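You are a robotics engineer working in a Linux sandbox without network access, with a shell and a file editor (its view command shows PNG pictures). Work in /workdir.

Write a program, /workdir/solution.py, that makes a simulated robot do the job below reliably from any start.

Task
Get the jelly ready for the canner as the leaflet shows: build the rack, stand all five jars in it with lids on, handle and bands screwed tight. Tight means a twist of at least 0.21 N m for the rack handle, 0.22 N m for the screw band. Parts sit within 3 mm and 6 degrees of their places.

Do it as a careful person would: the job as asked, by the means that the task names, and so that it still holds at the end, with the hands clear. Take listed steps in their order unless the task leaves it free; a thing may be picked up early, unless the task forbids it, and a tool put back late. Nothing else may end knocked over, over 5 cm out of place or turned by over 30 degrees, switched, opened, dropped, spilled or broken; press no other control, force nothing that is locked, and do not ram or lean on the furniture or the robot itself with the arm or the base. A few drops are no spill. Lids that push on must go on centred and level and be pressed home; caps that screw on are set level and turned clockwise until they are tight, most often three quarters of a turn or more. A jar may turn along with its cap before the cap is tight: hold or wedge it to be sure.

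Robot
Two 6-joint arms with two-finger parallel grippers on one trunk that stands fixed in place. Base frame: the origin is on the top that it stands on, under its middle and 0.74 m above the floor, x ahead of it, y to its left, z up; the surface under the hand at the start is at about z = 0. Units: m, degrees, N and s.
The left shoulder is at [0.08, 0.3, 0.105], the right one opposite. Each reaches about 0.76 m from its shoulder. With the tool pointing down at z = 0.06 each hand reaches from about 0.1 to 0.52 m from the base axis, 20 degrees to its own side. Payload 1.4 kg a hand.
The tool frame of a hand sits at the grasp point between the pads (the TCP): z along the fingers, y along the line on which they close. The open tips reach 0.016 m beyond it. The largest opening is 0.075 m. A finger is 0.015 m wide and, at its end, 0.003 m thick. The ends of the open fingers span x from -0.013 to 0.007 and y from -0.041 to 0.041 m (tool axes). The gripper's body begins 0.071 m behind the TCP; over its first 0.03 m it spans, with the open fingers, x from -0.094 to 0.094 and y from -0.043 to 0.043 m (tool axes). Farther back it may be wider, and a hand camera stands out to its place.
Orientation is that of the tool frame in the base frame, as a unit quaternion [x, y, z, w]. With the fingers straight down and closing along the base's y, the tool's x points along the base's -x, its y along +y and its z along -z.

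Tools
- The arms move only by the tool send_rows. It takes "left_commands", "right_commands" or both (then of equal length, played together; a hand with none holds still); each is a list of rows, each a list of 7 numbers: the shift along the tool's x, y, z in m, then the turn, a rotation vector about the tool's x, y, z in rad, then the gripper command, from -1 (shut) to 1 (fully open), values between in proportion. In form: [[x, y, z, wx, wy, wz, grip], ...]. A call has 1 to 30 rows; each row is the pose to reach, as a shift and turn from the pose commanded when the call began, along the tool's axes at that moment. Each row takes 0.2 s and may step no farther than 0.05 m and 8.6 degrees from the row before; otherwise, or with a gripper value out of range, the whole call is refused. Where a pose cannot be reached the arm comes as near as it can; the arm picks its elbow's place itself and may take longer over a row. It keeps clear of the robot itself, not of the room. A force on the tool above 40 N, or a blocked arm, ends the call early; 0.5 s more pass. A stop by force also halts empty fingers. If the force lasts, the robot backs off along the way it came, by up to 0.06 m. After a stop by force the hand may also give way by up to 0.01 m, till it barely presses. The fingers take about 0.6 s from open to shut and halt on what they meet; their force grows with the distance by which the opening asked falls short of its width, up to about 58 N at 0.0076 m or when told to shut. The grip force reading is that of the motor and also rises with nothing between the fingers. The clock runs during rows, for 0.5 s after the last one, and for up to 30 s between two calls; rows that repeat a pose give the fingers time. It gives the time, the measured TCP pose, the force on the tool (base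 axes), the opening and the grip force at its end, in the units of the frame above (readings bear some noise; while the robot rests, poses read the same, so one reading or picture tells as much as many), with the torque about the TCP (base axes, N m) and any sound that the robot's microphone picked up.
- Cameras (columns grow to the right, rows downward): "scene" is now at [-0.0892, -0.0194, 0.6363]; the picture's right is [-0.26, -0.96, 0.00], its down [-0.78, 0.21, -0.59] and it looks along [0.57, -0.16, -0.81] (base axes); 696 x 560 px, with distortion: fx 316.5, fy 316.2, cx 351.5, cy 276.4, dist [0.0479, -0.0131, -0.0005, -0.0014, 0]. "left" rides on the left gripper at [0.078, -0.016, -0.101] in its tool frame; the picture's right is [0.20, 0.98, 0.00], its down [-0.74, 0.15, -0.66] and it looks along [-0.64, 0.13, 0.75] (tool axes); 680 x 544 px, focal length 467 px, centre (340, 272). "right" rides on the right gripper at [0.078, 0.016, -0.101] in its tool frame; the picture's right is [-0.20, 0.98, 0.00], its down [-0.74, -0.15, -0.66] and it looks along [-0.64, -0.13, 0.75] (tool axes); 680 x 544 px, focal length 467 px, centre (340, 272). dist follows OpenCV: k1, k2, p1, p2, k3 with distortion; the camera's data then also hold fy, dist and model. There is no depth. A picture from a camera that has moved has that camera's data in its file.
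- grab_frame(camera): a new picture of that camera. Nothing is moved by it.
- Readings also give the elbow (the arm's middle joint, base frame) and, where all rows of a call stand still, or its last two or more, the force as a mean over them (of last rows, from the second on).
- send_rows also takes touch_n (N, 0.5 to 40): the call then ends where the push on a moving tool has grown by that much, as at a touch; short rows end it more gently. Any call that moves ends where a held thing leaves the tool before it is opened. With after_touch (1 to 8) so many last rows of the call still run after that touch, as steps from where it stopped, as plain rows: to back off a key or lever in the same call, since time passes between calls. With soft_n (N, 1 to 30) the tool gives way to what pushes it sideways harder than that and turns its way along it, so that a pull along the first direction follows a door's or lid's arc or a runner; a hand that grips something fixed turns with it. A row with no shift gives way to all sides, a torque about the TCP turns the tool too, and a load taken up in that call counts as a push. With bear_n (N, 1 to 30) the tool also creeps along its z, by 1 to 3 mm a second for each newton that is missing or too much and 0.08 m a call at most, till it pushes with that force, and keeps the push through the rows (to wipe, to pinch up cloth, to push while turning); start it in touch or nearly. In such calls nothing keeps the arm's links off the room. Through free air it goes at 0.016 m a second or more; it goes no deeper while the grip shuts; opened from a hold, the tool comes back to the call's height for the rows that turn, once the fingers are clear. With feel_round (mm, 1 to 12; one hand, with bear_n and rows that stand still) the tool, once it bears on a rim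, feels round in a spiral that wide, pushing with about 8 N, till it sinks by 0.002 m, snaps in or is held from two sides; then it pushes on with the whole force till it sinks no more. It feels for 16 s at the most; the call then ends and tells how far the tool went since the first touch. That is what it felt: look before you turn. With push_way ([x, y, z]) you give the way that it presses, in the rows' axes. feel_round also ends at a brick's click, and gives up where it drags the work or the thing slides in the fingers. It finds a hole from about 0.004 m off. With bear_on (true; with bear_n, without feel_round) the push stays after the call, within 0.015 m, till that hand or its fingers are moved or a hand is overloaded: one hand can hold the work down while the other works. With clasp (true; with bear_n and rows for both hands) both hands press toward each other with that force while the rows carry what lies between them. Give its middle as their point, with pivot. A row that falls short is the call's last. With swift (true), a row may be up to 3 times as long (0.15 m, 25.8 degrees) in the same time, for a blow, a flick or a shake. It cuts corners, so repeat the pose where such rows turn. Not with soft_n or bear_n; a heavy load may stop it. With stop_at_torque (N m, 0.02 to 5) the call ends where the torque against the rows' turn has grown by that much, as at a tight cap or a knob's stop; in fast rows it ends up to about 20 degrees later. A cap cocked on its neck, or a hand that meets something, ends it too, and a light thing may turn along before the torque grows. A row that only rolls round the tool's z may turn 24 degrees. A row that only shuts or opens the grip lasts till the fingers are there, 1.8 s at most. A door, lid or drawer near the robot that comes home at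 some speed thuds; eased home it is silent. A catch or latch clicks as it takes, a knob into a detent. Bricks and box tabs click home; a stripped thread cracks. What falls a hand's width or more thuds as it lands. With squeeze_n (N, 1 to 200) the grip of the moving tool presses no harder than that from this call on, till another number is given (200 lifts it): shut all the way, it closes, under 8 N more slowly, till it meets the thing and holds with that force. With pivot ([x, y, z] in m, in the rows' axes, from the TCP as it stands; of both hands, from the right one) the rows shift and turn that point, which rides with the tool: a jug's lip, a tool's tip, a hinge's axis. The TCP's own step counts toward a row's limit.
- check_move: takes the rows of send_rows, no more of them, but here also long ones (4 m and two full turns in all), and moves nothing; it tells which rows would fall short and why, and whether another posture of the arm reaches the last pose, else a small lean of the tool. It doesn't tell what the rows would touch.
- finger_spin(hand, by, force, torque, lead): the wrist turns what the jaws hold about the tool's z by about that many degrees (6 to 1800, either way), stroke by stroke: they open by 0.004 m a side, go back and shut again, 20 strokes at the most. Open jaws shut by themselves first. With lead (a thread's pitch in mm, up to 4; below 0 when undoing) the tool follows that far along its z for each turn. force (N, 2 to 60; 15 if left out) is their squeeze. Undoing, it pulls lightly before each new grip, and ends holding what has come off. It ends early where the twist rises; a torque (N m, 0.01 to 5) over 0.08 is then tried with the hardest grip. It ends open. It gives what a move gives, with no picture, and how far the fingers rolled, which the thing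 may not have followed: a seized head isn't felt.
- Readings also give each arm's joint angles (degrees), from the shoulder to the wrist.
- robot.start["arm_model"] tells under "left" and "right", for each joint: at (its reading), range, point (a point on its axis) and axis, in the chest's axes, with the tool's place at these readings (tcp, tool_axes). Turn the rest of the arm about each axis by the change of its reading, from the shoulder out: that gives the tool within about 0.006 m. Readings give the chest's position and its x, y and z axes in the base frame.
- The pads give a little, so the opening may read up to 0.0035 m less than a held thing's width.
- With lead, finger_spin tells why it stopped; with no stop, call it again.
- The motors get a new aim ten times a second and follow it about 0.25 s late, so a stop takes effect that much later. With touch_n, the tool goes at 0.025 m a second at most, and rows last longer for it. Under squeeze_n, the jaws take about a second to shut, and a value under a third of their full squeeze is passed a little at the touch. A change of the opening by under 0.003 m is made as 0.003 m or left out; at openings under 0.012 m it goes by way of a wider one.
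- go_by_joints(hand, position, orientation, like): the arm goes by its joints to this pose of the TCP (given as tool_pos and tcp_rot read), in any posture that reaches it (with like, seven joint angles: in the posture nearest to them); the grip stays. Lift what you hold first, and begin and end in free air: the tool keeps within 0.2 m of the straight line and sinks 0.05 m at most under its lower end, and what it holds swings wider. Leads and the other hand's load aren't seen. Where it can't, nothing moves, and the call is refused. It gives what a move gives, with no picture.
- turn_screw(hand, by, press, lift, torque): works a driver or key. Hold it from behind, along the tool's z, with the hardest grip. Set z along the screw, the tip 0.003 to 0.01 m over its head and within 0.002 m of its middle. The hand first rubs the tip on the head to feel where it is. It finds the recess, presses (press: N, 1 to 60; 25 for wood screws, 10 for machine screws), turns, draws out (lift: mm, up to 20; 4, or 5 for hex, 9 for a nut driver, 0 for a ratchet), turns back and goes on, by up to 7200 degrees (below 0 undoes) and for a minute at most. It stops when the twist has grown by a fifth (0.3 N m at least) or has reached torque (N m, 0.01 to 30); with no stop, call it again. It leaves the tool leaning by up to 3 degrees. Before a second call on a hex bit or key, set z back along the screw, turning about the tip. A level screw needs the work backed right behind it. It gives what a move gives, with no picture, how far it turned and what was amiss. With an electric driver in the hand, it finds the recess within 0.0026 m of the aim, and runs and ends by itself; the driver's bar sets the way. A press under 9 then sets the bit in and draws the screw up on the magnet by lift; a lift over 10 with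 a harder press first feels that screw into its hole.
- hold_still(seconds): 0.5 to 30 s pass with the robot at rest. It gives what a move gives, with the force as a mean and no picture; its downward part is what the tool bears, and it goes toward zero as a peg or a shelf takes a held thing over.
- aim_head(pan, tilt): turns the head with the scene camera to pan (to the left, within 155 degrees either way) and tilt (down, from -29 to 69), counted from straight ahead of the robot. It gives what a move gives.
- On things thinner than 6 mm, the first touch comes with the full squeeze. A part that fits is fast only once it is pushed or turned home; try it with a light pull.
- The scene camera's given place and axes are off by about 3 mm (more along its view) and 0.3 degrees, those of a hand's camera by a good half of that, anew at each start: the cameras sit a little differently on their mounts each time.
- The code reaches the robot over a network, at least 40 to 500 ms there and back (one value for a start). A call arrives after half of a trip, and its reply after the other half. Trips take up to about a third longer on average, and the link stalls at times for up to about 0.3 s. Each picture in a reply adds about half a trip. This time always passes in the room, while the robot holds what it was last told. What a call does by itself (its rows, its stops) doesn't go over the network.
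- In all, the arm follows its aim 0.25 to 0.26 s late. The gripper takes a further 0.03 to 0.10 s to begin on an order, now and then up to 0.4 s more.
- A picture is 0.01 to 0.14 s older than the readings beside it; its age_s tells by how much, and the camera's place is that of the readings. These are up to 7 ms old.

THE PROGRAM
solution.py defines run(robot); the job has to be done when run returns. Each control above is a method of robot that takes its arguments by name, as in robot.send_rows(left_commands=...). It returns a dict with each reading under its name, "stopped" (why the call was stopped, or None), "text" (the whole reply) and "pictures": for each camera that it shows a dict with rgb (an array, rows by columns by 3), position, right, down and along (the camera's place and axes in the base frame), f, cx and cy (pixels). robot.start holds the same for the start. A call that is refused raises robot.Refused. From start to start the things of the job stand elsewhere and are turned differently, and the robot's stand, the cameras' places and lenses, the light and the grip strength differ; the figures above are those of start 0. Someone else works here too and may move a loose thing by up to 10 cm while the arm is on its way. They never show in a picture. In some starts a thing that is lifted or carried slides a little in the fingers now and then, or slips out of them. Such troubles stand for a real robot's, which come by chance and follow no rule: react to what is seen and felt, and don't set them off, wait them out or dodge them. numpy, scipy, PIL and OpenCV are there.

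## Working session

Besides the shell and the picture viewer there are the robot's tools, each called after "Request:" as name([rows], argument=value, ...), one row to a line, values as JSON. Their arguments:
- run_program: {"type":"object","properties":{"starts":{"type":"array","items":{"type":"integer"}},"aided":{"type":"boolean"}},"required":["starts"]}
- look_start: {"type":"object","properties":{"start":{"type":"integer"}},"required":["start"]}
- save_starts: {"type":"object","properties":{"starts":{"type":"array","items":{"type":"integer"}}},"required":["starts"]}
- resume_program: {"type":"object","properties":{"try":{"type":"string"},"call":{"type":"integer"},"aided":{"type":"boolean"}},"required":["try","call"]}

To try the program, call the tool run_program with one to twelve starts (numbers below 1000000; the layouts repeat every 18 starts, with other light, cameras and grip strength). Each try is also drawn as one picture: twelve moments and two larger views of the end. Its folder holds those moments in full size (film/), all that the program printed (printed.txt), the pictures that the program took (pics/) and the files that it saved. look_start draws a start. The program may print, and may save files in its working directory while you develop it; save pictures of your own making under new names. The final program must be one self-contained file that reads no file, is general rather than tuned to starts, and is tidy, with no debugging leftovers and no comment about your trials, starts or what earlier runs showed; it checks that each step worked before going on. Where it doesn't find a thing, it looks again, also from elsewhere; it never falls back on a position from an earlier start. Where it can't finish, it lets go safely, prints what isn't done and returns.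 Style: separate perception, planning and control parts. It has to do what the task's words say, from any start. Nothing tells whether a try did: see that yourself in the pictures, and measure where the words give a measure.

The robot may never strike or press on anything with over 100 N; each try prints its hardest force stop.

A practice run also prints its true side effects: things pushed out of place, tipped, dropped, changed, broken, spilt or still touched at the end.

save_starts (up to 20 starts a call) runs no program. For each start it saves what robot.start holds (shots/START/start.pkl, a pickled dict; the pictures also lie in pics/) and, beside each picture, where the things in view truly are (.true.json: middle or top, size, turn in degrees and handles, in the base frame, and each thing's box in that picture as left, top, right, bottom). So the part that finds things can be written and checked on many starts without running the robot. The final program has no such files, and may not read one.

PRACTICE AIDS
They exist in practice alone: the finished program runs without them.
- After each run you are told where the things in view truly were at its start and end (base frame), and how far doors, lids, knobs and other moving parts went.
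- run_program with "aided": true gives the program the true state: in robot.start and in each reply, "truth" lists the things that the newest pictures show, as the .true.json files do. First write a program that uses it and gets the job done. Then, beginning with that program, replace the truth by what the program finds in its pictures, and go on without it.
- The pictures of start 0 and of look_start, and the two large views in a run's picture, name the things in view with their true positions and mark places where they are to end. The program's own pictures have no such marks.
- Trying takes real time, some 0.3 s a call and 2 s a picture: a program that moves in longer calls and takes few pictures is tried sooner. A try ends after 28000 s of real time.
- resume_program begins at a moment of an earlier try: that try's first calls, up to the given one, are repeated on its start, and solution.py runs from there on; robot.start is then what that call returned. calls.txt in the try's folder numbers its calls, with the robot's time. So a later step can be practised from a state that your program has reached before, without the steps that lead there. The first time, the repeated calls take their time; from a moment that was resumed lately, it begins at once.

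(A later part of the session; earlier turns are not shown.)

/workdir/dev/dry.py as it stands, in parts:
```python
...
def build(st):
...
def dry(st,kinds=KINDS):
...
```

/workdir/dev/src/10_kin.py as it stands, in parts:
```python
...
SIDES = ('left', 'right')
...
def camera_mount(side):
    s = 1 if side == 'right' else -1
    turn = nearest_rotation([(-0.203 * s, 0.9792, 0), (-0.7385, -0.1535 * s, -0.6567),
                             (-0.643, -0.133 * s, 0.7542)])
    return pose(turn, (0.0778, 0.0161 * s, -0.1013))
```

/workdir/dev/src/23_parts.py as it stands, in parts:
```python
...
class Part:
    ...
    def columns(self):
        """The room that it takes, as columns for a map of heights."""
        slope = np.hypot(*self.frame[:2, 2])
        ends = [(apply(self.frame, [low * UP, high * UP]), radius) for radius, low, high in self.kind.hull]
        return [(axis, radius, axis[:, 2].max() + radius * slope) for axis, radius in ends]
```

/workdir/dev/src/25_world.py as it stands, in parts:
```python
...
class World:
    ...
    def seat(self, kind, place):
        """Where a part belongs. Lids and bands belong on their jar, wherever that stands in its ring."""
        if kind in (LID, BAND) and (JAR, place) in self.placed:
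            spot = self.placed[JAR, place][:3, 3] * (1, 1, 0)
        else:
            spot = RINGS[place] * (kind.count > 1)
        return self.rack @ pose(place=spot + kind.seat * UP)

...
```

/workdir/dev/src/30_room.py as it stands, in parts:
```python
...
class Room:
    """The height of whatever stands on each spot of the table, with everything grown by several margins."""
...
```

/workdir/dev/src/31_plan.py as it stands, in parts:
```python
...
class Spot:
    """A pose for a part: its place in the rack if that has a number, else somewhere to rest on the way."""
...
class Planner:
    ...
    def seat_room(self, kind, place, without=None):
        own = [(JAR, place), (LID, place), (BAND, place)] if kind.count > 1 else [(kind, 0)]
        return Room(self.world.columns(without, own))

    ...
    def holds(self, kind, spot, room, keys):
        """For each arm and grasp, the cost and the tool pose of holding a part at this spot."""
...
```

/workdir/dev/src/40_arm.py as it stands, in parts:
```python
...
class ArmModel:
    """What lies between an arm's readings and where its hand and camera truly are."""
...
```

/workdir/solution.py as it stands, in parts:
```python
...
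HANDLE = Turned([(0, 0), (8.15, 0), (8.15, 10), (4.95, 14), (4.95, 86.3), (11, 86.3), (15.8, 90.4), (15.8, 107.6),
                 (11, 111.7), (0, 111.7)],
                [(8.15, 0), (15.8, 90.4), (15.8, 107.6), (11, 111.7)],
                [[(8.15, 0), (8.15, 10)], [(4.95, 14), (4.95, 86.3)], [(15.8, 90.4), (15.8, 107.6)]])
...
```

```bash
cd /workdir; cat dev/dry.py dev/common.py dev/spy.py; cat dev/tb.py
```

```text
import sys; __name__='x'; exec(open('/workdir/dev/sv1.py').read())
PARK={s:forward(s,np.radians([sg*100,10,-15,-15,0,0])) for s,sg in (('left',1),('right',-1))}
def build(st):
    w,d,v=surveyed(st); w.rack=pose(rot(UP*np.radians([t for t in LAY[st] if 'plate' in t['name']][0]['yaw']+90)),w.rack[:3,3]*(1,1,0))
    for kind in (SPACER,BAND,LID):
        for t in LAY[st]:
            if NM[kind.name] in t['name']:
                c=np.array(t['centre']); 
                if kind is SPACER:
                    w.loose=[p for p in w.loose if p.kind is not SPACER]
                    w.loose.append(Part(kind,shifted(pose() if t['tilt']<45 else lying(.013,.01,[t['yaw']+90])[0],c*(1,1,0)+w.ground(c)*UP)))
                elif all(distance(c,p.middle)>.03 for p in w.loose if p.kind is kind) and sum(p.kind is kind for p in w.loose)<5: w.loose.append(Part(kind,pose(place=c*(1,1,0)+t['foot_top_z'][0]*UP)))
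    for p in w.loose:
        if p.kind is LID: p.frame=pose(place=p.frame[:3,3]*(1,1,0)+.019*UP); w.pucks.append(p.frame[:3,3])
        elif p.upright and abs(w.inside_mat(p.frame[:3,3]))>.03 and p.kind is not SPACER: p.frame=pose(rot(UP*bearing(p.frame[:3,0])),p.frame[:3,3]*(1,1,0)+w.ground(p.frame[:3,3])*UP)
    return w
def dry(st,kinds=KINDS):
    w=build(st); models={s:ArmModel(s,camera_mount(s)) for s in SIDES}; P=Planner(w,models); out=''; T={'plan':0,'route':0,'turn':0,'meet':0}
    def route(side,a,b,room,width,cargo=None,tag=''):
        t=time.time(); r=Mover(models[side],width,cargo).route(a,b,room); T['route']+=time.time()-t
        return '' if r else f' NOROUTE({tag})'
    for kind in kinds:
        out+=' | '+kind.name[0].upper()
        for n in range(14):
            places=[k for k in range(kind.count) if (kind,k) not in w.placed]
            if not places or not any(p.kind is kind for p in w.loose): break
            t=time.time(); hop=P.next_hop(kind,places); T['plan']+=time.time()-t
            if hop is None: out+=' NONE'; break
            part=hop.part; held=inverse(hop.tool)@part.frame
            if kind is SPACER and (inverse(part.frame)@hop.tool@np.array([0,0,.008,1]))[2]<.013: held=held@pose(rot((0,np.pi,0)),.026*UP)
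            lean=np.degrees(np.arctan2(-held[0,2],-held[2,2]))
            out+=' %s%d%s(%.0f)'%(hop.side[0],round(lean),'>' if hop.spot.place is not None else '^' if hop.spot.frame[2,2]>.7 else '_',hop.cost)
            room=Room(w.columns(part)); out+=route(hop.side,PARK[hop.side],backed(hop.tool,APPROACH),Room(w.columns()),kind.grip_width+PLAY,tag='to')
            w.loose.remove(part); seat=hop.spot.place is not None
            room=P.seat_room(kind,hop.spot.place) if seat else Room(w.columns())
            c,tool=stance(models[hop.side],kind,hop.spot.frame,inverse(held),room,seating_poses if seat else picking_poses)
            out+=route(hop.side,backed(hop.tool,.01,.025),backed(tool,0,kind.entry-kind.seat+HOVER if seat else .025),Room(w.columns()),kind.grip_width,hull_points(kind,held),'carry')
            if seat: w.placed[kind,hop.spot.place]=inverse(w.rack)@hop.spot.frame
            else: w.loose.append(Part(kind,hop.spot.frame))
            out+=route(hop.side,backed(tool,.04),PARK[hop.side],Room(w.columns()),kind.grip_width+PLAY,tag='back')
            if seat and kind in (HANDLE,BAND):
                t=time.time(); r=P.turning(kind,hop.spot.place,hop.spot.frame); T['turn']+=time.time()-t
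                out+=' NOTURN' if r is None else '[%s%.0f]'%(r[0][0],np.degrees(r[2]))
            if seat and kind is BAND:
                t=time.time(); k=hop.spot.place; room=P.seat_room(JAR,k); F=w.rack@w.placed[JAR,k]; ok=' NOMEET'
                for i,(side,tool) in enumerate(P.lifts(k)[:3]):
                    held=inverse(tool)@F; m=P.meeting(side,held,room)
                    if m:
                        o=SIDES[side=='left']; mv=Mover(models[side],.05,hull_points(SEALED_JAR,held))
                        ok='{%d}'%i+route(side,backed(tool,0,.03+HOVER),m[0],room,.05,hull_points(SEALED_JAR,held),'meet')
                        ok+=route(o,PARK[o],backed(m[1],APPROACH),Room(w.columns(),mv.body(m[0],solve_joints(side,m[0]))),.075,tag='hold'); break
                out+=ok; T['meet']+=time.time()-t
    print(st,out,{k:round(v) for k,v in T.items()},flush=True)
if len(sys.argv)>1:
    for st in map(int,sys.argv[1:]): dry(st)
import base64
np.set_printoptions(precision=1, suppress=True, linewidth=200)
def truth_of(R, name):
    return [t for t in R.truth if name in t['name']]
def foot(t): return np.array([t['centre'][0], t['centre'][1], t['foot_top_z'][0]])
def tr(R, name, near=None):
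    ts = truth_of(R, name)
    if near is not None: ts = sorted(ts, key=lambda t: np.linalg.norm(np.array(t['centre'][:2]) - near[:2]))[:1]
    return ' '.join('[%s %s z%s y%d t%d]' % (name, [round(1e3*x) for x in t['centre'][:2]], [round(1e3*x) for x in t['foot_top_z']], t['yaw'], t['tilt']) for t in ts)
def mm(F): return (np.r_[F[:3, 3] * 1e3]).round(1), 'tilt', np.degrees(F[:2, 2]).round(1)
def raise_arms(arms):
    for s in SIDES:
        a = arms[s]; a.move(forward(s, np.radians([0, 10, -15, -15, 0, 0])), straight=False)
def swing(a, deg):
    a.move(forward(a.side, np.radians([deg, 10, -15, -15, 0, 0])), straight=False, step=.045)
def calib_poses(side, mid):
    b = bearing(mid - BASES[side]); D = np.linalg.norm((mid - BASES[side])[:2])
    out = []
    for turn, back, z, lean in ((0, .14, .17, 10), (-55, .08, .16, 12), (-30, .04, .15, 25), (0, .18, .21, 25), (30, .04, .15, 25), (55, .08, .16, 12), (0, .08, .14, 5)):
        yaw = b + np.radians(turn) * min(1, .3 / D) ** 1.5
        for extra in np.arange(0, .3, .01):
            p = mid * (1, 1, 0) - heading(yaw) * (back + extra) + z * UP
            T = pose(rot(np.radians(lean + extra * 40) * heading(b - np.pi / 2))) @ tool_pose((0, 0, 0), yaw); T[:3, 3] = p
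            if ArmModel(side, camera_mount(side)).joints(T, .05) is not None: out.append(T); break
    return out
def do_calibration(R, arms, mid, order=SIDES):
    S = []; mounts = {s: camera_mount(s) for s in SIDES}
    for s in order:
        a = arms[s]; other = arms[SIDES[s == 'left']]; P = []
        swing(other, 40 if other.side == 'left' else -40)
        for T in calib_poses(s, mid):
            R.tag = 'cal'; a.move(T, straight=False); v = a.look(); r = sight_plate(v, mid); P.append(R.last['pictures'][s])
            if r: S.append(dict(side=s, read=solve_joints(s, v.told @ inverse(camera_mount(s))), ways=a.ways.copy(), plate=r[0], n=r[1]))
        swing(a, np.degrees(a.q[0])); mounts[s] = find_mount(s, P)
    t = time.time(); models, plate, err = calibrate(S, mounts)
    for s in SIDES: arms[s].model = models[s]
    R.note(S=S, plate=plate, values={s: models[s].values for s in SIDES})
    print('cal', [x['n'] for x in S], (err * 1e3).round(1), (plate[:2, 3]*1e3).round(1), round(time.time() - t, 1))
    return plate
def checkpoint(R, arms, name, **kw):
    st = {s: {k: (v if k != 'model' else dict(v.__dict__)) for k, v in a.__dict__.items() if k != 'robot'} for s, a in arms.items()}
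    pickle.dump((st, kw, R.ncall), open(f'cp_{name}.pkl', 'wb')); print('CP', name, R.ncall)
def begin(robot):
    R = Spy(robot); arms = {s: Arm(R, s) for s in SIDES} if not STATE else {s: Arm.__new__(Arm) for s in SIDES}; kw = {}
    if STATE:
        st, kw, R.ncall = pickle.loads(base64.b64decode(STATE))
        for s, a in arms.items():
            a.__dict__.update(st[s]); a.robot = R; m = ArmModel.__new__(ArmModel); m.__dict__.update(st[s]['model']); a.model = m
    R.extra = lambda: dict(state={s: dict(tool=a.tool, cam=a.tool @ a.model.mount, aim=a.aim.copy(), read=a.read.copy(), width=a.width) for s, a in arms.items()})
    return R, arms, kw

# ---- development only ----
import pickle, time
class Spy:
    def __init__(s, robot):
        s._r = robot; s.start = robot.start; s.Refused = robot.Refused; s.log = []; s.tag = None; s.npic = 0; s.extra = None; s.truth = robot.start.get('truth'); s.ncall = 0
    def __getattr__(s, name):
        f = getattr(s._r, name)
        def g(**kw):
            r = f(**kw); s.ncall += 1; s.last = r
            e = {k: v for k, v in r.items() if k != 'pictures'}
            if r.get('truth') is not None: s.truth = r['truth']
            if r.get('pictures'):
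                s.npic += 1; e['npic'] = s.npic
                e['pic'] = {c: {k: v for k, v in p.items() if k != 'rgb'} for c, p in r['pictures'].items()}
            e.update(name=name, kw=kw, tag=s.tag, ncall=s.ncall)
            if s.extra: e.update(s.extra())
            s.log.append(e)
            return r
        return g
    def note(s, **kw):
        s.log[-1].setdefault('notes', []).append(kw)
    def save(s):
        pickle.dump(s.log, open('log.pkl', 'wb'))
def locate(a, shape, guess, search=.008, yaw=1e-4, tilt=.02):
    v = a.look()
    return fit_outline(v, shape, [guess], np.array([.005, .005, .003, tilt, tilt, yaw]), search)
def in_hand(a, shape, held, yaw=1e-4, v=None):
    v = v or a.look(); T = a.tool
    F, s = fit_outline(v, shape, [T @ held], np.array([.003, .001, .003, .03, .06, max(yaw, 1e-3)]), .005, T[:3, :3])
    return inverse(T) @ F, s
def grasp_pose(F, h, yaw, lean, depth=.008):
    T = tool_pose(F[:3, 3] + h * UP, yaw, lean); return shifted(T, -depth * T[:3, 2])
def settle(a, T):
    q = solve_joints(a.side, T); base = a.model.read_joints(q, 0) + a.sag(q)
    a.send([base + a.friction * 1.8 * (1 - k / 12) * (1 if k % 4 < 2 else -1) for k in range(13)]); a.ways[:] = 0
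def pick(R, a, shape, F, h, width, yaw, lean=0, squeeze=20, hover=.04, fyaw=1e-4, depth=.008):
    T = grasp_pose(F, h, yaw, lean, depth)
    a.grip = min(1, 2 * (width + .02) / FULL_OPENING - 1)
    top = shifted(T, (hover + .03) * UP)
    a.move(top if a.model.joints(top) is not None else shifted(T, hover * UP), straight=False)
    for k in range(2):
        a.move(shifted(T, hover * UP / (1 + k * .5))); F, s = locate(a, shape, F, yaw=fyaw); print(' seen', *mm(F), round(s, 2))
        T = grasp_pose(F, h, yaw, lean, depth)
    a.move(T, step=.01); print(' at', gap(T, a.tool)[:3] * 1e3)
    held = inverse(a.tool) @ F
    a.set_grip(0, squeeze_n=squeeze); print(' grip', a.width, R.last[a.side + '_grasp_force'], a.stopped, gap(T, a.tool)[:3] * 1e3)
    a.move(shifted(T, hover * UP), step=.015)
    h2, s = in_hand(a, shape, held, fyaw); print(' held', gap(held, h2)[:3] * 1e3, np.degrees(gap(held, h2)[3:]), round(s, 2), a.stopped)
    return h2
def over(held, place, yaw):
    """tool pose that stands the held part upright at place, camera looking along yaw"""
    look = -held[:3, :3].T[:, 0]
    return pose(rot((0, 0, yaw - bearing(look))), place) @ inverse(held)
def onto_stud(R, a, shape, held, plate, z, yaw, name, fyaw=1e-4, force=6):
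    P = plate[:3, 3] * (1, 1, 0); seen = plate; tip = P + .053 * UP
    a.move(over(held, P + .075 * UP, yaw)); a.move(over(held, P + .059 * UP, yaw), step=.01)
    for k in range(2):
        v = a.look(); r = sight_plate(v, P); h2, s = in_hand(a, shape, held, fyaw, v)
        if r: seen = v.frame @ r[0]; P = seen[:3, 3] - .006 * UP; tip = apply(seen, (0, 0, .047))
        held = h2; F = a.tool @ held
        print(' over', r and r[1], 'plate', *mm(seen), 'part-tip', (F[:3, 3] - tip) * 1e3, np.degrees(F[:2, 2]), round(s, 2), tr(R, name), tr(R, 'plate'))
        P = tip - .053 * UP
        if k == 0: settle(a, over(held, P + .057 * UP, yaw))
    T = over(held, P + z * UP, yaw); start = over(held, P + .057 * UP, yaw)
    n = int((.057 - z) / .003) + 1
    for part in np.array_split(np.linspace(0, 1, n + 1)[1:], max(1, n // 4)):
        ok = a.follow([solve_joints(a.side, blend(start, T, t)) for t in part])
        print('  down', (a.tool @ held)[:3, 3] * 1e3 - P * 1e3, 'want %.1f' % (1e3 * (.057 + (z - .057) * part[-1])), a.force, a.stopped)
    q = solve_joints(a.side, T); a.follow([q, q], push=-force * UP)
    print('  press', (a.tool @ held)[:3, 3] * 1e3 - P * 1e3, a.force, a.stopped, R.last.get('text')[-200:])
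    a.look(); print('  ', tr(R, name))
    return held, P
def release(R, a, width, name, up=.06):
    a.follow([a.q], push=np.zeros(3)); a.set_grip(width + .012); a.move(shifted(a.tool, up * UP), step=.015); a.look(); print(' released', tr(R, name), tr(R, 'plate'))
def about(T, centre, angle, dz=0):
    return pose(rot((0, 0, angle)), centre + dz * UP) @ shifted(T, -centre)
def stroke(R, a, T, centre, angle, push, per=30, **opt):
    n = int(round(abs(np.degrees(angle)) / 7.5)); angs = np.linspace(0, angle, n + 1)[1:]
    for part in np.array_split(angs, max(1, int(round(abs(np.degrees(angle)) / per)))):
        ok = a.follow([solve_joints(a.side, about(T, centre, t)) for t in part], push=None if push is None else -push * UP, **opt)
        if push is not None: print('   turn %.0f' % np.degrees(part[-1]), 'got %.1f' % np.degrees(wrap(bearing(a.tool[:3, 1]) - bearing(T[:3, 1]))), gap(about(T, centre, part[-1]), a.tool)[:3] * 1e3, 'F', a.force, 'Tz %.2f' % a.torque[2], a.stopped, R.last.get('sound'))
        if not ok: return False
    return True
def columns(R, P, things, jars=()):
    cols = [(BASES[s], .055, .25) for s in SIDES] + [(np.zeros(3), .055, .05), (np.zeros(3), .035, .7), (P, .016, .158), (P, .104, .006)]
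    cols += [(np.array([(.55 + d, y, 0) for y in (-.35, .1)]), .005, d * 2 + .02) for d in np.arange(0, .16, .01)]
    return cols + [(p, r, h) for p, r, h in things]
def drive(a, legs):
    for leg in legs:
        leg = np.array(leg); n = int(1.4 * len(leg) * .012 / .035) + 2
        parts = np.sin(np.linspace(0, np.pi / 2, n + 1)[1:] * .9) / np.sin(.45 * np.pi) * (len(leg) - 1)
        if not a.follow([np.array([np.interp(t, np.arange(len(leg)), c) for c in leg.T]) for t in parts]): print('STOP', a.stopped); return False
    return True
def goto(a, T, cols, width, cargo=None):
    m = Mover(a.model, width, cargo)
    for margin in (.012, .006, .002):
        H = Heights(cols, margin)
        if m.fits(a.tool, H, 0) is None or m.fits(T, H, 0) is None: continue
        legs = m.route(a.tool, T, H, cargo is not None)
        if legs: return drive(a, legs)
    raise RuntimeError('no route %s %s' % (m.fits(a.tool, H, 0), m.fits(T, H, 0)))
def stances(a, F, h, depth, width, lean, cols, offsets):
    m = Mover(a.model, width); H = Heights(cols, .003); b = bearing(F[:3, 3] - BASES[a.side]); out = []
    for d in sorted(range(-120, 121, 10), key=abs):
        T = grasp_pose(F, h, b + np.radians(d), lean, depth)
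        if all(m.fits(shifted(T, up * UP - back * T[:3, 2]), H) is not None for up, back in offsets): out.append(d)
    return out
def cargo_of(held, r, h): return apply(held, tube_points((0, 0, -.002), (0, 0, h), r, .008))
def pick2(R, a, shape, F, h, width, yaw, lean, cols, squeeze, depth, opening=.016, tilt=.02):
    T = grasp_pose(F, h, yaw, lean, depth); a.grip = min(1, 2 * (width + opening) / FULL_OPENING - 1)
    goto(a, shifted(T, -.06 * T[:3, 2]), cols, width + opening)
    for back in (.06, .03):
        if back < .06: a.move(shifted(T, -back * T[:3, 2]))
        for tries in range(4):
            v = a.look(); sp = np.array([.005, .005, .003, tilt, tilt, 1e-4]); F2, s = fit_outline(v, shape, [F], sp, .008)
            if s < .45: F2, s = fit_outline(v, shape, [shifted(F, (x, y, 0)) for x in (-.03, 0, .03) for y in (-.03, 0, .03)], sp * (3, 3, .5, 1, 1, 1), .015)
            moved = np.linalg.norm(gap(F, F2)[:3]); F = F2; print(' seen', *mm(F), round(s, 2)); T = grasp_pose(F, h, yaw, lean, depth)
            if moved < .004: break
            a.move(shifted(T, -back * T[:3, 2]))
    a.move(T, step=.01); print(' at', gap(T, a.tool)[:3] * 1e3)
    held = inverse(a.tool) @ F
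    a.set_grip(0, squeeze_n=squeeze); print(' grip', a.width, R.last[a.side + '_grasp_force'], a.stopped, gap(T, a.tool)[:3] * 1e3)
    a.move(shifted(T, .02 * UP - .01 * T[:3, 2]), step=.015)
    h2, s = in_hand(a, shape, held); print(' held', gap(held, h2)[:3] * 1e3, np.degrees(gap(held, h2)[3:]), round(s, 2), a.stopped)
    return h2
def lower(R, a, held, place, yaw, start, force, name):
    S = over(held, place + start * UP, yaw); T = over(held, place, yaw); n = int(start / .003) + 2
    for part in np.array_split(np.linspace(0, 1, n + 1)[1:], max(1, n // 5)):
        a.follow([solve_joints(a.side, blend(S, T, t)) for t in part]); print('  down', ((a.tool @ held)[:3, 3] - place) * 1e3, a.force, a.stopped)
    q = solve_joints(a.side, T); a.follow([q, q], push=-force * UP); print('  press', ((a.tool @ held)[:3, 3] - place) * 1e3, a.force, a.stopped)
    a.look(); print('  ', tr(R, name, place))
```

```bash
cd /workdir; cat dev/tc.py; for f in t13_ t14_ t15_ t16_; do echo "#### $f"; cat dev/$f.py; done; cat dev/sv1.py dev/lib.py dev/scenes.py
```

```text
def yawof(R, name, P):
    ts = sorted(truth_of(R, name), key=lambda t: np.linalg.norm(np.array(t['centre'][:2]) - P[:2]))[:1]
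    return ' '.join('%s(%d,%d) z%.0f y%d t%d' % (name[:4], 1e3*t['centre'][0], 1e3*t['centre'][1], 1e3*t['foot_top_z'][0], t['yaw'], t['tilt']) for t in ts)
def odd(r): return [l for l in r['text'].split('\n') if not l.startswith(('left','right','chest','head','t:','taken'))]
def curve(R, a, T, P, push, steps):
    for d in steps:
        ok = a.follow([solve_joints(a.side, about(T, P, np.radians(-d)))] * 3, push=-push * UP); r = R.last
        a.look(); print('  %d got %.1f Tz %.2f Fz %.1f dz %.1f' % (d, np.degrees(wrap(bearing(a.tool[:3, 1]) - bearing(T[:3, 1]))), a.torque[2], a.force[2], 1e3 * (a.tool[2, 3] - T[2, 3])), yawof(R, 'band', P), yawof(R, 'jelly', P), odd(r))

def in_hand2(a, shape, held, v):
    T = a.tool; c = apply(T, (0, 0, .011))
    gs = [pose(rot(t * T[:3, 1]), c) @ shifted(T @ held, -c) for t in (0, -.08, .08)]
    F, s = fit_outline(v, shape, gs, np.array([.003, .001, .003, .03, .08, .03]), .005, T[:3, :3])
    return inverse(T) @ F, s
def landing(a, q, held, z):
    q = q.copy()
    for _ in range(3):
        p = (forward(a.side, q) @ held)[:3, 3]; q[1] += (p[2] - z) / np.hypot(*(p - BASES[a.side])[:2] - .02 * heading(q[0])[:2])
    return q, (forward(a.side, q) @ held)
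def rest_aim(a): return a.read + a.sag(a.q)
def trim(a, held, goal, tol=.0003):
    centre = rest_aim(a); lead = np.zeros(6); n = 0
    for it in range(10):
        q, F = landing(a, a.q, held, goal[2]); miss = (goal - F[:3, 3])[:2]
        axes, points = joint_lines(link_frames(a.side, q)); C = np.cross(axes, F[:3, 3] - points)[:, :2]
        side = np.array([-C[5, 1], C[5, 0]]) / np.linalg.norm(C[5]); j = 3 + int(abs(C[4] @ side) > .8 * abs(C[3] @ side))
        coarse = abs(miss @ side) > tol * (1 + it / 8)
        js = [j, 5] if coarse else [5]
        dq = np.linalg.lstsq(C[js].T, miss, rcond=None)[0]
        if not coarse and abs(dq[0]) * np.linalg.norm(C[5]) < tol * .8: break
        want = a.read.copy(); want[js] += dq
        end = rest_aim(a); end[js] += dq + a.friction[js] * .8 + lead[js]; back = end.copy(); back[js] -= np.radians(2.2)
        a.send([back, back, (back + end) / 2, end]); a.ways[js] = 1; n += 1
        lead[js] += (want - a.read)[js] / (it + 1.5)
    return n, miss * 1e3
def descend(a, held, z0, z1):
    base = rest_aim(a); q0 = a.q; out = []
    zs = np.arange(z0, z1 - 1e-4, -.0015)
    for k, z in enumerate(zs):
        aim = base.copy(); aim[1] += landing(a, q0, held, z)[0][1] - q0[1] + a.friction[1]
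        a.send([a.aim + (aim - a.aim) * t for t in ((.3, .6, .8, .93, 1) if k == 0 else (1,))]); a.ways[1] = 1
        lag = ((a.tool @ held)[2, 3] - z) * 1e3; out.append(lag)
        if k and lag - out[0] > 2.8: break
    return np.array(out)
def tilted(T, centre, axis, angle, shift): return pose(rot(axis * angle), centre + shift) @ shifted(T, -centre)
#### t13_

def near(R, name, P): return sorted(truth_of(R, name), key=lambda t: np.linalg.norm(np.array(t['centre'][:2]) - P[:2]))[0]
def run(robot):
    R, arms, kw = begin(robot); P, ringp, J, things = (kw[k] for k in ('P', 'ringp', 'J', 'things')); a = arms['right']
    try:
        b = lambda p: bearing(p - BASES[a.side]); b0 = b(P)
        top = apply(J, (0, 0, .0633)); cols = columns(R, P, things + [(P, .097, .036)]); cols2 = cols + [(J[:3, 3], .026, .068)]
        R.tag = 'band'; F = pose(place=(.148, .085, .0)); lean = np.radians(32)
        held = pick2(R, a, BAND, F, .007, .05, b(F[:3, 3]), lean, cols2, 25, .008)
        yaw = b(top) + np.radians(15); out = heading(yaw); left = np.cross(UP, out)
        goto(a, over(held, top + .03 * UP, yaw), cols2, .05, cargo_of(held, .025, .014))
        def look():
            nonlocal held, J, top
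            v = a.look(); held, s = in_hand2(a, BAND, held, v); v.hide(apply(a.tool @ held, tube_points((0, 0, -.002), (0, 0, .016), .0255)))
            J2, s2 = fit_outline(v, LIDDED_JAR, [pose(place=J[:3, 3] * (1, 1, 0) + .006 * UP)], np.array([.003, .003, .001, .01, .01, 1e-4]), .005)
            if s2 > .4: J = J2
            top = apply(J, (0, 0, .0633)); return '%.2f %.2f' % (s, s2)
        look()
        for mode, ox, oy in [('t', 0, 1), ('t', 0, 0), ('t', 0, 0), ('t', 0, 0)]:
            q = solve_joints(a.side, over(held, top, yaw)); a.move(forward(a.side, landing(a, q, held, top[2] + .022)[0]), step=.015)
            s = look(); goal = top + (out * ox + left * oy) / 1000
            T = over(held, goal, yaw); th = np.radians(9); n = miss = lag = None
            keys = [tilted(T, goal, left, -th, -out * .0025 + .008 * UP), tilted(T, goal, left, -th, -out * .0025 + .0008 * UP), tilted(T, goal, left, -th, out * .0025 + .0005 * UP), shifted(T, out * .002 - .003 * UP), shifted(T, -.007 * UP)]
            a.move(keys[0], step=.01)
            for k0, k1 in zip(keys, keys[1:]):
                a.follow([solve_joints(a.side, blend(k0, k1, t)) for t in (.25, .5, .75, 1)]); print('   ', gap(k1, a.tool)[:3] * 1e3, yawof(R, 'band', top), yawof(R, 'lid', top), yawof(R, 'jelly', top))
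            e = ((a.tool @ held)[:3, 3] - top) * 1e3; a.look()
            print(mode, ox, oy, s, 'end', e)
            if e[2] < -4.5: break
            a.move(shifted(a.tool, .012 * UP), step=.006)
        else: return
        def turn(angles, push):
            T = a.tool; c = apply(T, (0, 0, .008)); j0, b0 = near(R, 'jelly', top)['yaw'], near(R, 'band', top)['yaw']; tz = []; last = 0
            a.follow([solve_joints(a.side, T)] * 3, push=push)
            for d in angles:
                a.follow([solve_joints(a.side, about(T, c, -t)) for t in np.radians(np.linspace(last, d, int(abs(d - last) / 7) + 2)[1:])], push=push); last = d
                tz.append(a.torque[2] + np.cross(a.tool[:3, 3] - c, a.force)[2])
                if a.stopped: print(a.stopped); break
            dj, db = (np.degrees(wrap(np.radians(near(R, n, top)['yaw'] - x))) for n, x in (('jelly', j0), ('band', b0)))
            print(' push', push, 'F', a.force, 'Tz', ' '.join('%.2f' % t for t in tz), 'band %.0f jar %.0f' % (db, dj), gap(T, a.tool)[:3] * 1e3, yawof(R, 'band', top), yawof(R, 'jelly', top), yawof(R, 'plate', top))
            return dj
        def regrip(start, squeeze):
            nonlocal top
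            a.follow([a.q] * 2, push=np.zeros(3)); a.set_grip(.058)
            T = a.tool; a.follow([solve_joints(a.side, about(T, top, t)) for t in np.linspace(0, b(top) + np.radians(start) - bearing(-T[:3, 0]), 9)[1:]])
            F, s = locate(a, BAND, pose(place=top - .008 * UP))
            if s < .5 or np.linalg.norm(F[:2, 3] - top[:2]) > .008: raise RuntimeError('lost')
            top = F[:3, 3] + .008 * UP
            G = grasp_pose(F, .008, b(top) + np.radians(start), lean, .008); a.move(shifted(G, .008 * UP), step=.01); a.move(G, step=.01); a.set_grip(0, squeeze_n=squeeze)
        turn((20, 40, 60), -6 * UP)
        for k in range(10):
            regrip(15, 40)
            if turn((20, 40, 60), -10 * UP) < -20: break
        inward = unit((P - top) * (1, 1, 0))
        for push, side in ((0, 0), (10, 0), (20, 0), (30, 0), (38, 0), (20, 8), (30, 8), (30, 14), (30, -14), (34, 18)):
            regrip(0, 60); turn((6, 12, 18, 24, 30), -push * UP + side * inward)
    finally:
        R.save()
#### t14_

def near(R, name, P): return sorted(truth_of(R, name), key=lambda t: np.linalg.norm(np.array(t['centre'][:2]) - P[:2]))[0]
def run(robot):
    R, arms, kw = begin(robot); P, ringp, J, things = (kw[k] for k in ('P', 'ringp', 'J', 'things')); a = arms['right']
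    try:
        b = lambda p: bearing(p - BASES[a.side]); b0 = b(P)
        top = apply(J, (0, 0, .0633)); cols = columns(R, P, things + [(P, .097, .036)]); cols2 = cols + [(J[:3, 3], .026, .068)]
        R.tag = 'band'; F = pose(place=(.148, .085, .0)); lean = np.radians(32)
        held = pick2(R, a, BAND, F, .007, .05, b(F[:3, 3]), lean, cols2, 25, .008)
        yaw = b(top) + np.radians(15); out = heading(yaw); left = np.cross(UP, out)
        goto(a, over(held, top + .03 * UP, yaw), cols2, .05, cargo_of(held, .025, .014))
        def look():
            nonlocal held, J, top
            v = a.look(); held, s = in_hand2(a, BAND, held, v); v.hide(apply(a.tool @ held, tube_points((0, 0, -.002), (0, 0, .016), .0255)))
            J2, s2 = fit_outline(v, LIDDED_JAR, [pose(place=J[:3, 3] * (1, 1, 0) + .006 * UP)], np.array([.003, .003, .001, .01, .01, 1e-4]), .005)
            if s2 > .4: J = J2
            top = apply(J, (0, 0, .0633)); return '%.2f %.2f' % (s, s2)
        look()
        for mode, ox, oy in [('t', 1.2, -1), ('t', 0, 0), ('t', 0, 0), ('t', 0, 0)]:
            q = solve_joints(a.side, over(held, top, yaw)); a.move(forward(a.side, landing(a, q, held, top[2] + .022)[0]), step=.015)
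            s = look(); goal = top + (out * ox + left * oy) / 1000
            T = over(held, goal, yaw); th = np.radians(9); n = miss = lag = None
            keys = [tilted(T, goal, left, -th, -out * .0025 + .008 * UP), tilted(T, goal, left, -th, -out * .0025 + .0008 * UP), tilted(T, goal, left, -th, out * .0025 + .0005 * UP), shifted(T, out * .002 - .003 * UP), shifted(T, -.007 * UP)]
            a.move(keys[0], step=.01)
            for k0, k1 in zip(keys, keys[1:]):
                a.follow([solve_joints(a.side, blend(k0, k1, t)) for t in (.25, .5, .75, 1)]); print('   ', gap(k1, a.tool)[:3] * 1e3, yawof(R, 'band', top), yawof(R, 'lid', top), yawof(R, 'jelly', top))
            e = ((a.tool @ held)[:3, 3] - top) * 1e3; a.look()
            print(mode, ox, oy, s, 'end', e)
            if e[2] < -4.5: break
            a.move(shifted(a.tool, .012 * UP), step=.006)
        else: return
        def turn(angles, push):
            T = a.tool; c = apply(T, (0, 0, .008)); j0, b0 = near(R, 'jelly', top)['yaw'], near(R, 'band', top)['yaw']; tz = []; last = 0
            a.follow([solve_joints(a.side, T)] * 3, push=push)
            for d in angles:
                a.follow([solve_joints(a.side, about(T, c, -t)) for t in np.radians(np.linspace(last, d, int(abs(d - last) / 7) + 2)[1:])], push=push); last = d
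                tz.append(a.torque[2] + np.cross(a.tool[:3, 3] - c, a.force)[2])
                if a.stopped: print(a.stopped); break
            dj, db = (np.degrees(wrap(np.radians(near(R, n, top)['yaw'] - x))) for n, x in (('jelly', j0), ('band', b0)))
            print(' push', push, 'F', a.force, 'Tz', ' '.join('%.2f' % t for t in tz), 'band %.0f jar %.0f' % (db, dj), gap(T, a.tool)[:3] * 1e3, yawof(R, 'band', top), yawof(R, 'jelly', top), yawof(R, 'plate', top))
            return dj
        def regrip(start, squeeze):
            nonlocal top
            a.follow([a.q] * 2, push=np.zeros(3)); a.set_grip(.058)
            T = a.tool; a.follow([solve_joints(a.side, about(T, top, t)) for t in np.linspace(0, b(top) + np.radians(start) - bearing(-T[:3, 0]), 9)[1:]])
            F, s = locate(a, BAND, pose(place=top - .008 * UP))
            if s < .5 or np.linalg.norm(F[:2, 3] - top[:2]) > .008: raise RuntimeError('lost')
            top = F[:3, 3] + .008 * UP
            G = grasp_pose(F, .008, b(top) + np.radians(start), lean, .008); a.move(shifted(G, .008 * UP), step=.01); a.move(G, step=.01); a.set_grip(0, squeeze_n=squeeze)
        turn((20, 40, 60), -6 * UP)
        for k in range(10):
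            regrip(15, 40)
            if turn((60,), -10 * UP) < -20: break
        regrip(0, 60); Tr = a.tool; a.move(shifted(Tr, .05 * UP), step=.015); held = inverse(Tr) @ pose(place=top * (1, 1, 0) + .006 * UP)
        print('lifted', yawof(R, 'jelly', top), a.force)
        for spot in ((.30, -.36, .008), (.19, -.16, 0)):
            spot = np.array(spot); T = over(held, spot, b(spot) + .3)
            goto(a, shifted(T, .02 * UP), cols, .05, cargo_of(held, .027, .062)); a.move(T, step=.01); top = spot + .059 * UP; a.look()
            for push in (0, 10, 20, 30, 36):
                turn((4, 8, 12, 16), -push * UP); a.follow([a.q] * 2, push=np.zeros(3)); print(odd(R.last)); a.set_grip(.058); a.move(T, step=.01); a.set_grip(0, squeeze_n=60)
            a.move(shifted(T, .02 * UP), step=.01)
    finally:
        R.save()
#### t15_

def near(R, name, P): return sorted(truth_of(R, name), key=lambda t: np.linalg.norm(np.array(t['centre'][:2]) - P[:2]))[0]
def run(robot):
    R, arms, kw = begin(robot); P, ringp, J, things = (kw[k] for k in ('P', 'ringp', 'J', 'things')); a = arms['right']
    try:
        b = lambda p: bearing(p - BASES[a.side]); b0 = b(P)
        top = apply(J, (0, 0, .0633)); cols = columns(R, P, things + [(P, .097, .036)]); cols2 = cols + [(J[:3, 3], .026, .068)]
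        R.tag = 'band'; F = pose(place=(.148, .085, .0)); lean = np.radians(32)
        held = pick2(R, a, BAND, F, .007, .05, b(F[:3, 3]), lean, cols2, 25, .008)
        yaw = b(top) + np.radians(15); out = heading(yaw); left = np.cross(UP, out)
        goto(a, over(held, top + .03 * UP, yaw), cols2, .05, cargo_of(held, .025, .014))
        def look():
            nonlocal held, J, top
            v = a.look(); held, s = in_hand2(a, BAND, held, v); v.hide(apply(a.tool @ held, tube_points((0, 0, -.002), (0, 0, .016), .0255)))
            J2, s2 = fit_outline(v, LIDDED_JAR, [pose(place=J[:3, 3] * (1, 1, 0) + .006 * UP)], np.array([.003, .003, .001, .01, .01, 1e-4]), .005)
            if s2 > .4: J = J2
            top = apply(J, (0, 0, .0633)); return '%.2f %.2f' % (s, s2)
        look()
        for mode, ox, oy in [('t', -1.2, 1), ('t', 0, 0), ('t', 0, 0), ('t', 0, 0)]:
            q = solve_joints(a.side, over(held, top, yaw)); a.move(forward(a.side, landing(a, q, held, top[2] + .022)[0]), step=.015)
            s = look(); goal = top + (out * ox + left * oy) / 1000
            T = over(held, goal, yaw); th = np.radians(9); n = miss = lag = None
            keys = [tilted(T, goal, left, -th, -out * .0025 + .008 * UP), tilted(T, goal, left, -th, -out * .0025 + .0008 * UP), tilted(T, goal, left, -th, out * .0025 + .0005 * UP), shifted(T, out * .002 - .003 * UP), shifted(T, -.007 * UP)]
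            a.move(keys[0], step=.01)
            for k0, k1 in zip(keys, keys[1:]):
                a.follow([solve_joints(a.side, blend(k0, k1, t)) for t in (.25, .5, .75, 1)]); print('   ', gap(k1, a.tool)[:3] * 1e3, yawof(R, 'band', top), yawof(R, 'lid', top), yawof(R, 'jelly', top))
            e = ((a.tool @ held)[:3, 3] - top) * 1e3; a.look()
            print(mode, ox, oy, s, 'end', e)
            if e[2] < -4.5: break
            a.move(shifted(a.tool, .012 * UP), step=.006)
        else: return
        def turn(angles, push):
            T = a.tool; c = apply(T, (0, 0, .008)); j0, b0 = near(R, 'jelly', top)['yaw'], near(R, 'band', top)['yaw']; tz = []; last = 0
            a.follow([solve_joints(a.side, T)] * 3, push=push)
            for d in angles:
                a.follow([solve_joints(a.side, about(T, c, -t)) for t in np.radians(np.linspace(last, d, int(abs(d - last) / 7) + 2)[1:])], push=push); last = d
                tz.append(a.torque[2] + np.cross(a.tool[:3, 3] - c, a.force)[2])
                if a.stopped: print(a.stopped); break
            dj, db = (np.degrees(wrap(np.radians(near(R, n, top)['yaw'] - x))) for n, x in (('jelly', j0), ('band', b0)))
            print(' push', push, 'F', a.force, 'Tz', ' '.join('%.2f' % t for t in tz), 'band %.0f jar %.0f' % (db, dj), gap(T, a.tool)[:3] * 1e3, yawof(R, 'band', top), yawof(R, 'jelly', top), yawof(R, 'plate', top))
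            return dj
        def regrip(start, squeeze):
            nonlocal top
            a.follow([a.q] * 2, push=np.zeros(3)); a.set_grip(.058)
            T = a.tool; a.follow([solve_joints(a.side, about(T, top, t)) for t in np.linspace(0, b(top) + np.radians(start) - bearing(-T[:3, 0]), 9)[1:]])
            F, s = locate(a, BAND, pose(place=top - .008 * UP))
            if s < .5 or np.linalg.norm(F[:2, 3] - top[:2]) > .008: raise RuntimeError('lost')
            top = F[:3, 3] + .008 * UP
            G = grasp_pose(F, .008, b(top) + np.radians(start), lean, .008); a.move(shifted(G, .008 * UP), step=.01); a.move(G, step=.01); a.set_grip(0, squeeze_n=squeeze)
        turn((20, 40, 60), -6 * UP)
        for k in range(10):
            regrip(15, 40)
            if turn((60,), -10 * UP) < -20: break
        regrip(0, 60); Tr = a.tool; a.move(shifted(Tr, .05 * UP), step=.015); held = inverse(Tr) @ pose(place=top * (1, 1, 0) + .006 * UP)
        print('lifted', yawof(R, 'jelly', top), a.force)
        checkpoint(R, arms, 'lifted', P=P, ringp=ringp, J=J, things=things, held=held)
        for spot in ((.33, -.38, .008), (.22, -.03, 0), (.40, -.135 + .06, .006))[:2]:
            spot = np.array(spot); top = spot + .059 * UP
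            for push in (0, 10, 20, 30, 36):
                T = over(held, spot, b(spot) + .3)
                if push == 0: goto(a, shifted(T, .02 * UP), cols, .05, cargo_of(held, .027, .062))
                else: a.move(shifted(T, .006 * UP), step=.01)
                a.move(T, step=.01); a.look()
                turn((4, 8, 12, 16, 20, 24), -push * UP); a.follow([a.q] * 2, push=np.zeros(3))
            a.move(shifted(T, .02 * UP), step=.01)
    finally:
        R.save()
#### t16_
def near(R, name, P): return sorted(truth_of(R, name), key=lambda t: np.linalg.norm(np.array(t['centre'][:2]) - P[:2]))[0]
def body(m, T, q):
    L = link_frames(m.side, q); return np.vstack([apply(T, m.points), apply(L[2], FOREARM), apply(L[3], WRIST)])
def gp(h, yaw, lean, depth):
    T = tool_pose(h * UP, yaw, lean); return shifted(T, -depth * T[:3, 2])
def run(robot):
    R, arms, kw = begin(robot); P, ringp, J, things, held = (kw[k] for k in ('P', 'ringp', 'J', 'things', 'held')); a = arms['right']; o = arms['left']
    try:
        cols = columns(R, P, things + [(P, .097, .036)]); H = Heights(cols, .008); start = a.tool
        v = a.look(); print(yawof(R, 'band', J[:3, 3]), yawof(R, 'jelly', J[:3, 3]))
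        hb, s = in_hand2(a, BAND, held @ pose(place=.0513 * UP), v); held = hb @ pose(place=-.0513 * UP); print('held', s)
        if s < .5 or near(R, 'jelly', J[:3, 3])['foot_top_z'][0] < .03: return
        tw = Mover(a.model, .05); ho = Mover(o.model, .075); best = (0,)
        for x, y, z, tilt in itertools.product((.18, .22, .26), (-.12, -.06, 0), (.07, .1), (30, 45)):
            p = np.array([x, y, z]); b, b2 = (bearing(p - BASES[s]) for s in ('right', 'left'))
            F = pose(rot(np.radians(tilt) * heading(b2 + np.pi / 2)), p)
            for l2 in (65, 75, 85):
                T = F @ gp(.016, b2, np.radians(l2 + tilt), .004); q = ho.fits(T, H, .15)
                if q is None or ho.fits(shifted(T, -.05 * T[:3, 2]), H, .1) is None: continue
                tree = cKDTree(body(ho, T, q))
                for d in (-60, -30, 0, 30, 60):
                    Ts = [F @ over(held, np.zeros(3), b + np.radians(d + k)) for k in (15, -15)]; qs = [tw.fits(t, H, .15) for t in Ts]
                    if any(q is None for q in qs): continue
                    c = tree.query(np.vstack([body(tw, t, q) for t, q in zip(Ts, qs)]), distance_upper_bound=.05)[0].min()
                    if c > best[0]: best = (c, Ts[0], T, (x, y, z, tilt, l2, d))
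        print(best[0], best[3]); _, A, B, _ = best
        a.load = 1.4; goto(a, A, cols, .05, cargo_of(held, .027, .062))
        v = a.look(); hb2, s = in_hand2(a, BAND, hb, v); print('in hand', s, gap(hb, hb2)[:3] * 1e3, np.degrees(gap(hb, hb2)[3:]), gap(A, a.tool)[:3] * 1e3)
        F = a.tool @ hb2 @ pose(place=-.0513 * UP); B = F @ inverse(A @ held) @ B
        o.take_reading(R.last) if 'left_tool_pos' in R.last else None
        o.grip = 1.; goto(o, shifted(B, -.06 * B[:3, 2]), cols + [(F[:3, 3], .03, .01)], .075)
        v = o.look(); F2, s = fit_outline(v, JAR, [F], np.array([.004, .004, .004, .02, .02, 1e-4]), .01); print('holder sees', s, gap(F, F2)[:3] * 1e3)
        R.grab_frame(camera='scene')
        o.move(B, step=.015); print('holder at', gap(B, o.tool)[:3] * 1e3, o.stopped, odd(R.last))
        o.set_grip(0, squeeze_n=60); a.take_reading(R.last); print('grip', o.width, gap(B, o.tool)[:3] * 1e3, gap(A, a.tool)[:3] * 1e3, o.force, a.force, odd(R.last))
        R.grab_frame(camera='scene'); o.look(); a.look()
        T = a.tool; F = T @ held; axis = F[:3, 2]; c = apply(F, (0, 0, .059)); O = o.tool
        def state(tag):
            if "left_joint angles" in R.last: o.take_reading(R.last)
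            print(tag, 'twister %.1f holder %.1f' % (np.degrees(gap(T, a.tool)[3:] @ axis), np.degrees(gap(O, o.tool)[3:] @ axis)), 'Ta %.2f To %.2f' % ((a.torque + np.cross(a.tool[:3, 3] - c, a.force)) @ axis, (o.torque + np.cross(o.tool[:3, 3] - c, o.force)) @ axis), a.force, o.force, a.width, o.width, a.stopped, odd(R.last), yawof(R, 'band', c), yawof(R, 'jelly', c))
        state('0')
        for d in range(3, 34, 3):
            a.follow([solve_joints(a.side, pose(rot(-axis * np.radians(d)), c) @ shifted(T, -c))], push=np.zeros(3)); state(d)
        R.grab_frame(camera='scene'); o.look(); a.look()
        a.follow([a.q] * 2, push=np.zeros(3)); o.take_reading(R.last); o.set_grip(.075); o.move(shifted(o.tool, -.06 * o.tool[:3, 2]))
        a.take_reading(R.last); v = a.look(); hb3, s = in_hand2(a, BAND, hb2, v); print('in hand', s, gap(hb2, hb3)[:3] * 1e3, np.degrees(gap(hb2, hb3)[3:]))
    finally:
        R.save()
exec(open('/workdir/dev/lib.py').read()); exec(open('/workdir/dev/scenes.py').read())
import time, types
NM={'divider':'divider','handle':'handle','jar':'jelly','lid':'lid','band':'band','spacer':'spacer'}
def fake_arms(deg): 
    out=[]
    for s,sg in (('left',1),('right',-1)):
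        q=np.radians([sg*deg,10,-15,-15,0,0]); out.append(types.SimpleNamespace(side=s,q=q,tool=forward(s,q)))
    return out
def surveyed(st,tag='park'):
    v=scene_views(st)[tag]; hide_robot(v,fake_arms({'up':0,'right2':63}.get(tag,114.6))); w=World()
    if not w.find_furniture(v): return None,None,v
    return w,w.update(v),v
if __name__=='__main__':
  ims=[]
  for st in range(18):
   s=f'{st}'
   for tag in ('park','left','right'):
    t0=time.time(); w,d,v=surveyed(st,tag)
    if w is None: s+=' || none'; continue
    s+=' || %s %.1fs cloth%d doubt %s'%(tag,time.time()-t0,len(w.cloth),[k.name for k in d])
    for p in w.loose:
        e=min(distance(p.middle,t['centre']) for t in LAY[st] if NM[p.kind.name] in t['name'])
        if e>.025 and (p.kind is not BAND or sum('band' in t['name'] for t in LAY[st])==5): s+=' %s@%.0f,%.0f'%(p.kind.name,*(p.middle[:2]-OFF[st])*1e3)
    if tag=='park': im=v.rgb.copy(); im[v.hidden>0]//=2; ims.append(im[100:420])
   print(s)
  grid(ims[10:18],2,'out')
import sys, glob, os, pickle, cv2, numpy as np
np.set_printoptions(precision=3,suppress=True,linewidth=190)
exec(''.join(open(f).read() for f in sorted(glob.glob('/workdir/dev/src/*.py'))))
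def load(run):
    run=sorted(glob.glob(f'/workdir/runs/{run}*'))[0]
    log=pickle.load(open(run+'/log.pkl','rb'))
    fs=sorted([f for f in glob.glob(f'{run}/pics/*.png') if not os.path.basename(f).startswith('000_')],key=lambda f:int(os.path.basename(f).split('_')[0]))
    pics=[e for e in log if 'pic' in e]
    fs=fs[len(fs)-len(pics):]
    for e,f in zip(pics,fs):
        e['cam']=list(e['pic'])[0]; e['p']=e['pic'][e['cam']]; e['file']=f
    return log,[None]+pics
def picture(e): return dict(e['p'],rgb=cv2.imread(e['file'])[:,:,::-1].copy())
def view_of(e):
    v=View(picture(e),e['state'][e['cam']]['cam'] if e['cam']!='scene' and 'state' in e else None)
    return v
def grid(ims,cols,out):
    ims=list(ims)
    while len(ims)%cols: ims.append(np.zeros_like(ims[0]))
    cv2.imwrite(f'/workdir/tmp/{out}.png',np.vstack([np.hstack(ims[i:i+cols]) for i in range(0,len(ims),cols)])[:,:,::-1])
def show(v,items,Z=3,S=110,c=None,asp=.7):
    P=[trace(v,sh,F)[1] for sh,F in items]; c=np.vstack(P).mean(0).round() if c is None else np.array(c)
    im=cv2.warpAffine(v.rgb,np.array([[Z,0,-Z*(c[0]-S)+(Z-1)/2],[0,Z,-Z*(c[1]-S*asp)+(Z-1)/2]],float),(int(2*S*Z),int(2*asp*S*Z)),flags=cv2.INTER_CUBIC)
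    for px,col in zip(P,((0,0,255),(0,255,0),(255,0,255),(0,255,255))*9):
        for p in px: cv2.circle(im,tuple(((p-(c-(S,S*asp)))*Z+(Z-1)/2).round().astype(int)),2 if Z>2 else 1,col,-1)
    return im
def hview(e):
    v=view_of(e); st=e['state'][e['cam']]; hide_hand(v,st['tool'],st['width']); return v,st['tool']
def scene_views(st):
    run=('007' if st<9 else '008')+f'_start{st}'
    run=f'/workdir/runs/{run}'
    log=pickle.load(open(run+'/log.pkl','rb')); P=[e for e in log if 'pic' in e]
    fs=sorted([f for f in glob.glob(f'{run}/pics/*.png') if not os.path.basename(f).startswith('000_')],key=lambda f:int(os.path.basename(f).split('_')[0]))
    out={}
    for e,f in zip(P,fs):
        v=View(dict(e['pic']['scene'],rgb=cv2.imread(f)[:,:,::-1].copy())); v.e=e; out[e['tag']]=v
    return out
def ortho(v,z=.005,res=.002,x=(.72,-.05),y=(.8,-.75)):
    X,Y=np.meshgrid(np.arange(x[0],x[1],-res),np.arange(y[0],y[1],-res),indexing='ij')
    px=v.project(np.dstack([X,Y,X*0+z])); return cv2.remap(v.rgb,px.astype(np.float32),None,cv2.INTER_CUBIC)
OFF={0:(0,0),1:(0,.35),2:(0,.05),3:(0,.35),4:(0,.05),5:(0,.35),6:(0,.05),7:(0,0),8:(0,.45),9:(0,.05),10:(0,0),11:(0,0),12:(-.05,.2),13:(0,.05),14:(0,.05),15:(0,.25),16:(0,.35),17:(0,.05)}
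LAY=pickle.load(open('/workdir/tmp/layouts.pkl','rb'))
```

View /workdir/start0/pics/000_scene.png

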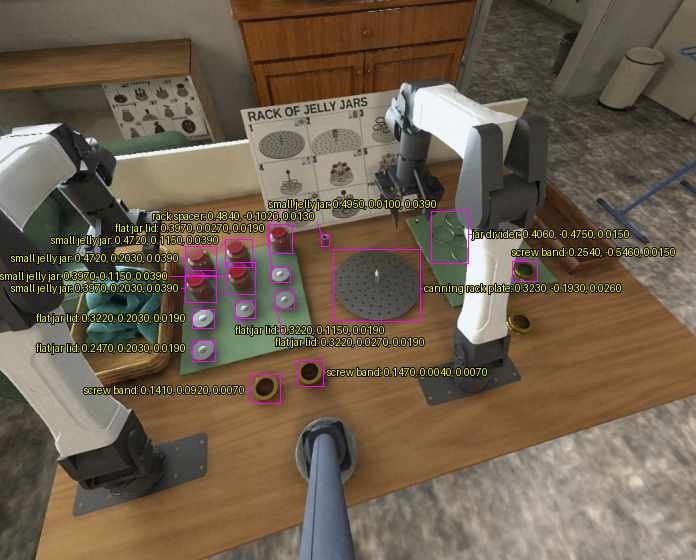

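```bash
cd /workdir; cat > tmp/h1.py <<'E'
import sys; sys.argv=sys.argv[:1]; exec(open('/workdir/dev/dry.py').read())
for st in (0,1,17):
    w=build(st); models={s:ArmModel(s,camera_mount(s)) for s in SIDES}; P=Planner(w,models)
    part=[p for p in w.loose if p.kind is HANDLE][0]
    print(st,part.frame.round(3),[t for t in LAY[st] if 'handle' in t['name']],w.rack[:3,3],[m[:3,3] for m in w.mats])
    kind=HANDLE; keys=list(itertools.product(SIDES, LEANS+STEEP_LEANS, [0]))
    h=P.holds(kind,Spot(part.frame),Room(w.columns(part)),keys); print({k:round(v[0],1) for k,v in h.items()})
    h=P.holds(kind,Spot(w.seat(kind,0),0),P.seat_room(kind,0,part),keys); print({k:round(v[0],1) for k,v in h.items()})
E
python3 tmp/h1.py
```

```text
0 [[ 0.038  0.317 -0.948  0.48 ]
 [ 0.013 -0.948 -0.317 -0.588]
 [-0.999 -0.    -0.04   0.023]
 [ 0.     0.     0.     1.   ]] [{'name': 'rack handle', 'centre': [0.421, -0.6, 0.021], 'size': [0.032, 0.032, 0.112], 'yaw': 9.0, 'tilt': 86, 'foot_top_z': [0.001, 0.042]}] [ 0.324 -0.197  0.   ] [array([ 0.361, -0.476,  0.008]), array([0.361, 0.114, 0.008])]
{}
{('right', 10, 0): np.float64(0.1)}
1 [[ 0.026  0.337  0.941  0.381]
 [-0.009  0.941 -0.337 -0.249]
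 [-1.     0.     0.028  0.019]
 [ 0.     0.     0.     1.   ]] [{'name': 'rack handle', 'centre': [0.433, -0.268, 0.016], 'size': [0.032, 0.032, 0.112], 'yaw': -108.0, 'tilt': 91, 'foot_top_z': [-0.007, 0.04]}] [0.377 0.176 0.   ] [array([ 0.364, -0.126,  0.008]), array([0.366, 0.464, 0.008])]
{}
{('left', 10, 0): np.float64(0.1)}
17 [[-0.022 -0.358  0.933  0.566]
 [-0.008  0.934  0.358 -0.493]
 [-1.     0.    -0.024  0.016]
 [ 0.     0.     0.     1.   ]] [{'name': 'rack handle', 'centre': [0.637, -0.484, 0.013], 'size': [0.032, 0.032, 0.112], 'yaw': -65.0, 'tilt': 85, 'foot_top_z': [-0.013, 0.039]}] [ 0.341 -0.127 -0.   ] [array([0.352, 0.164, 0.008]), array([ 0.35 , -0.413,  0.008])]
{}
{('right', 10, 0): np.float64(0.1)}
```

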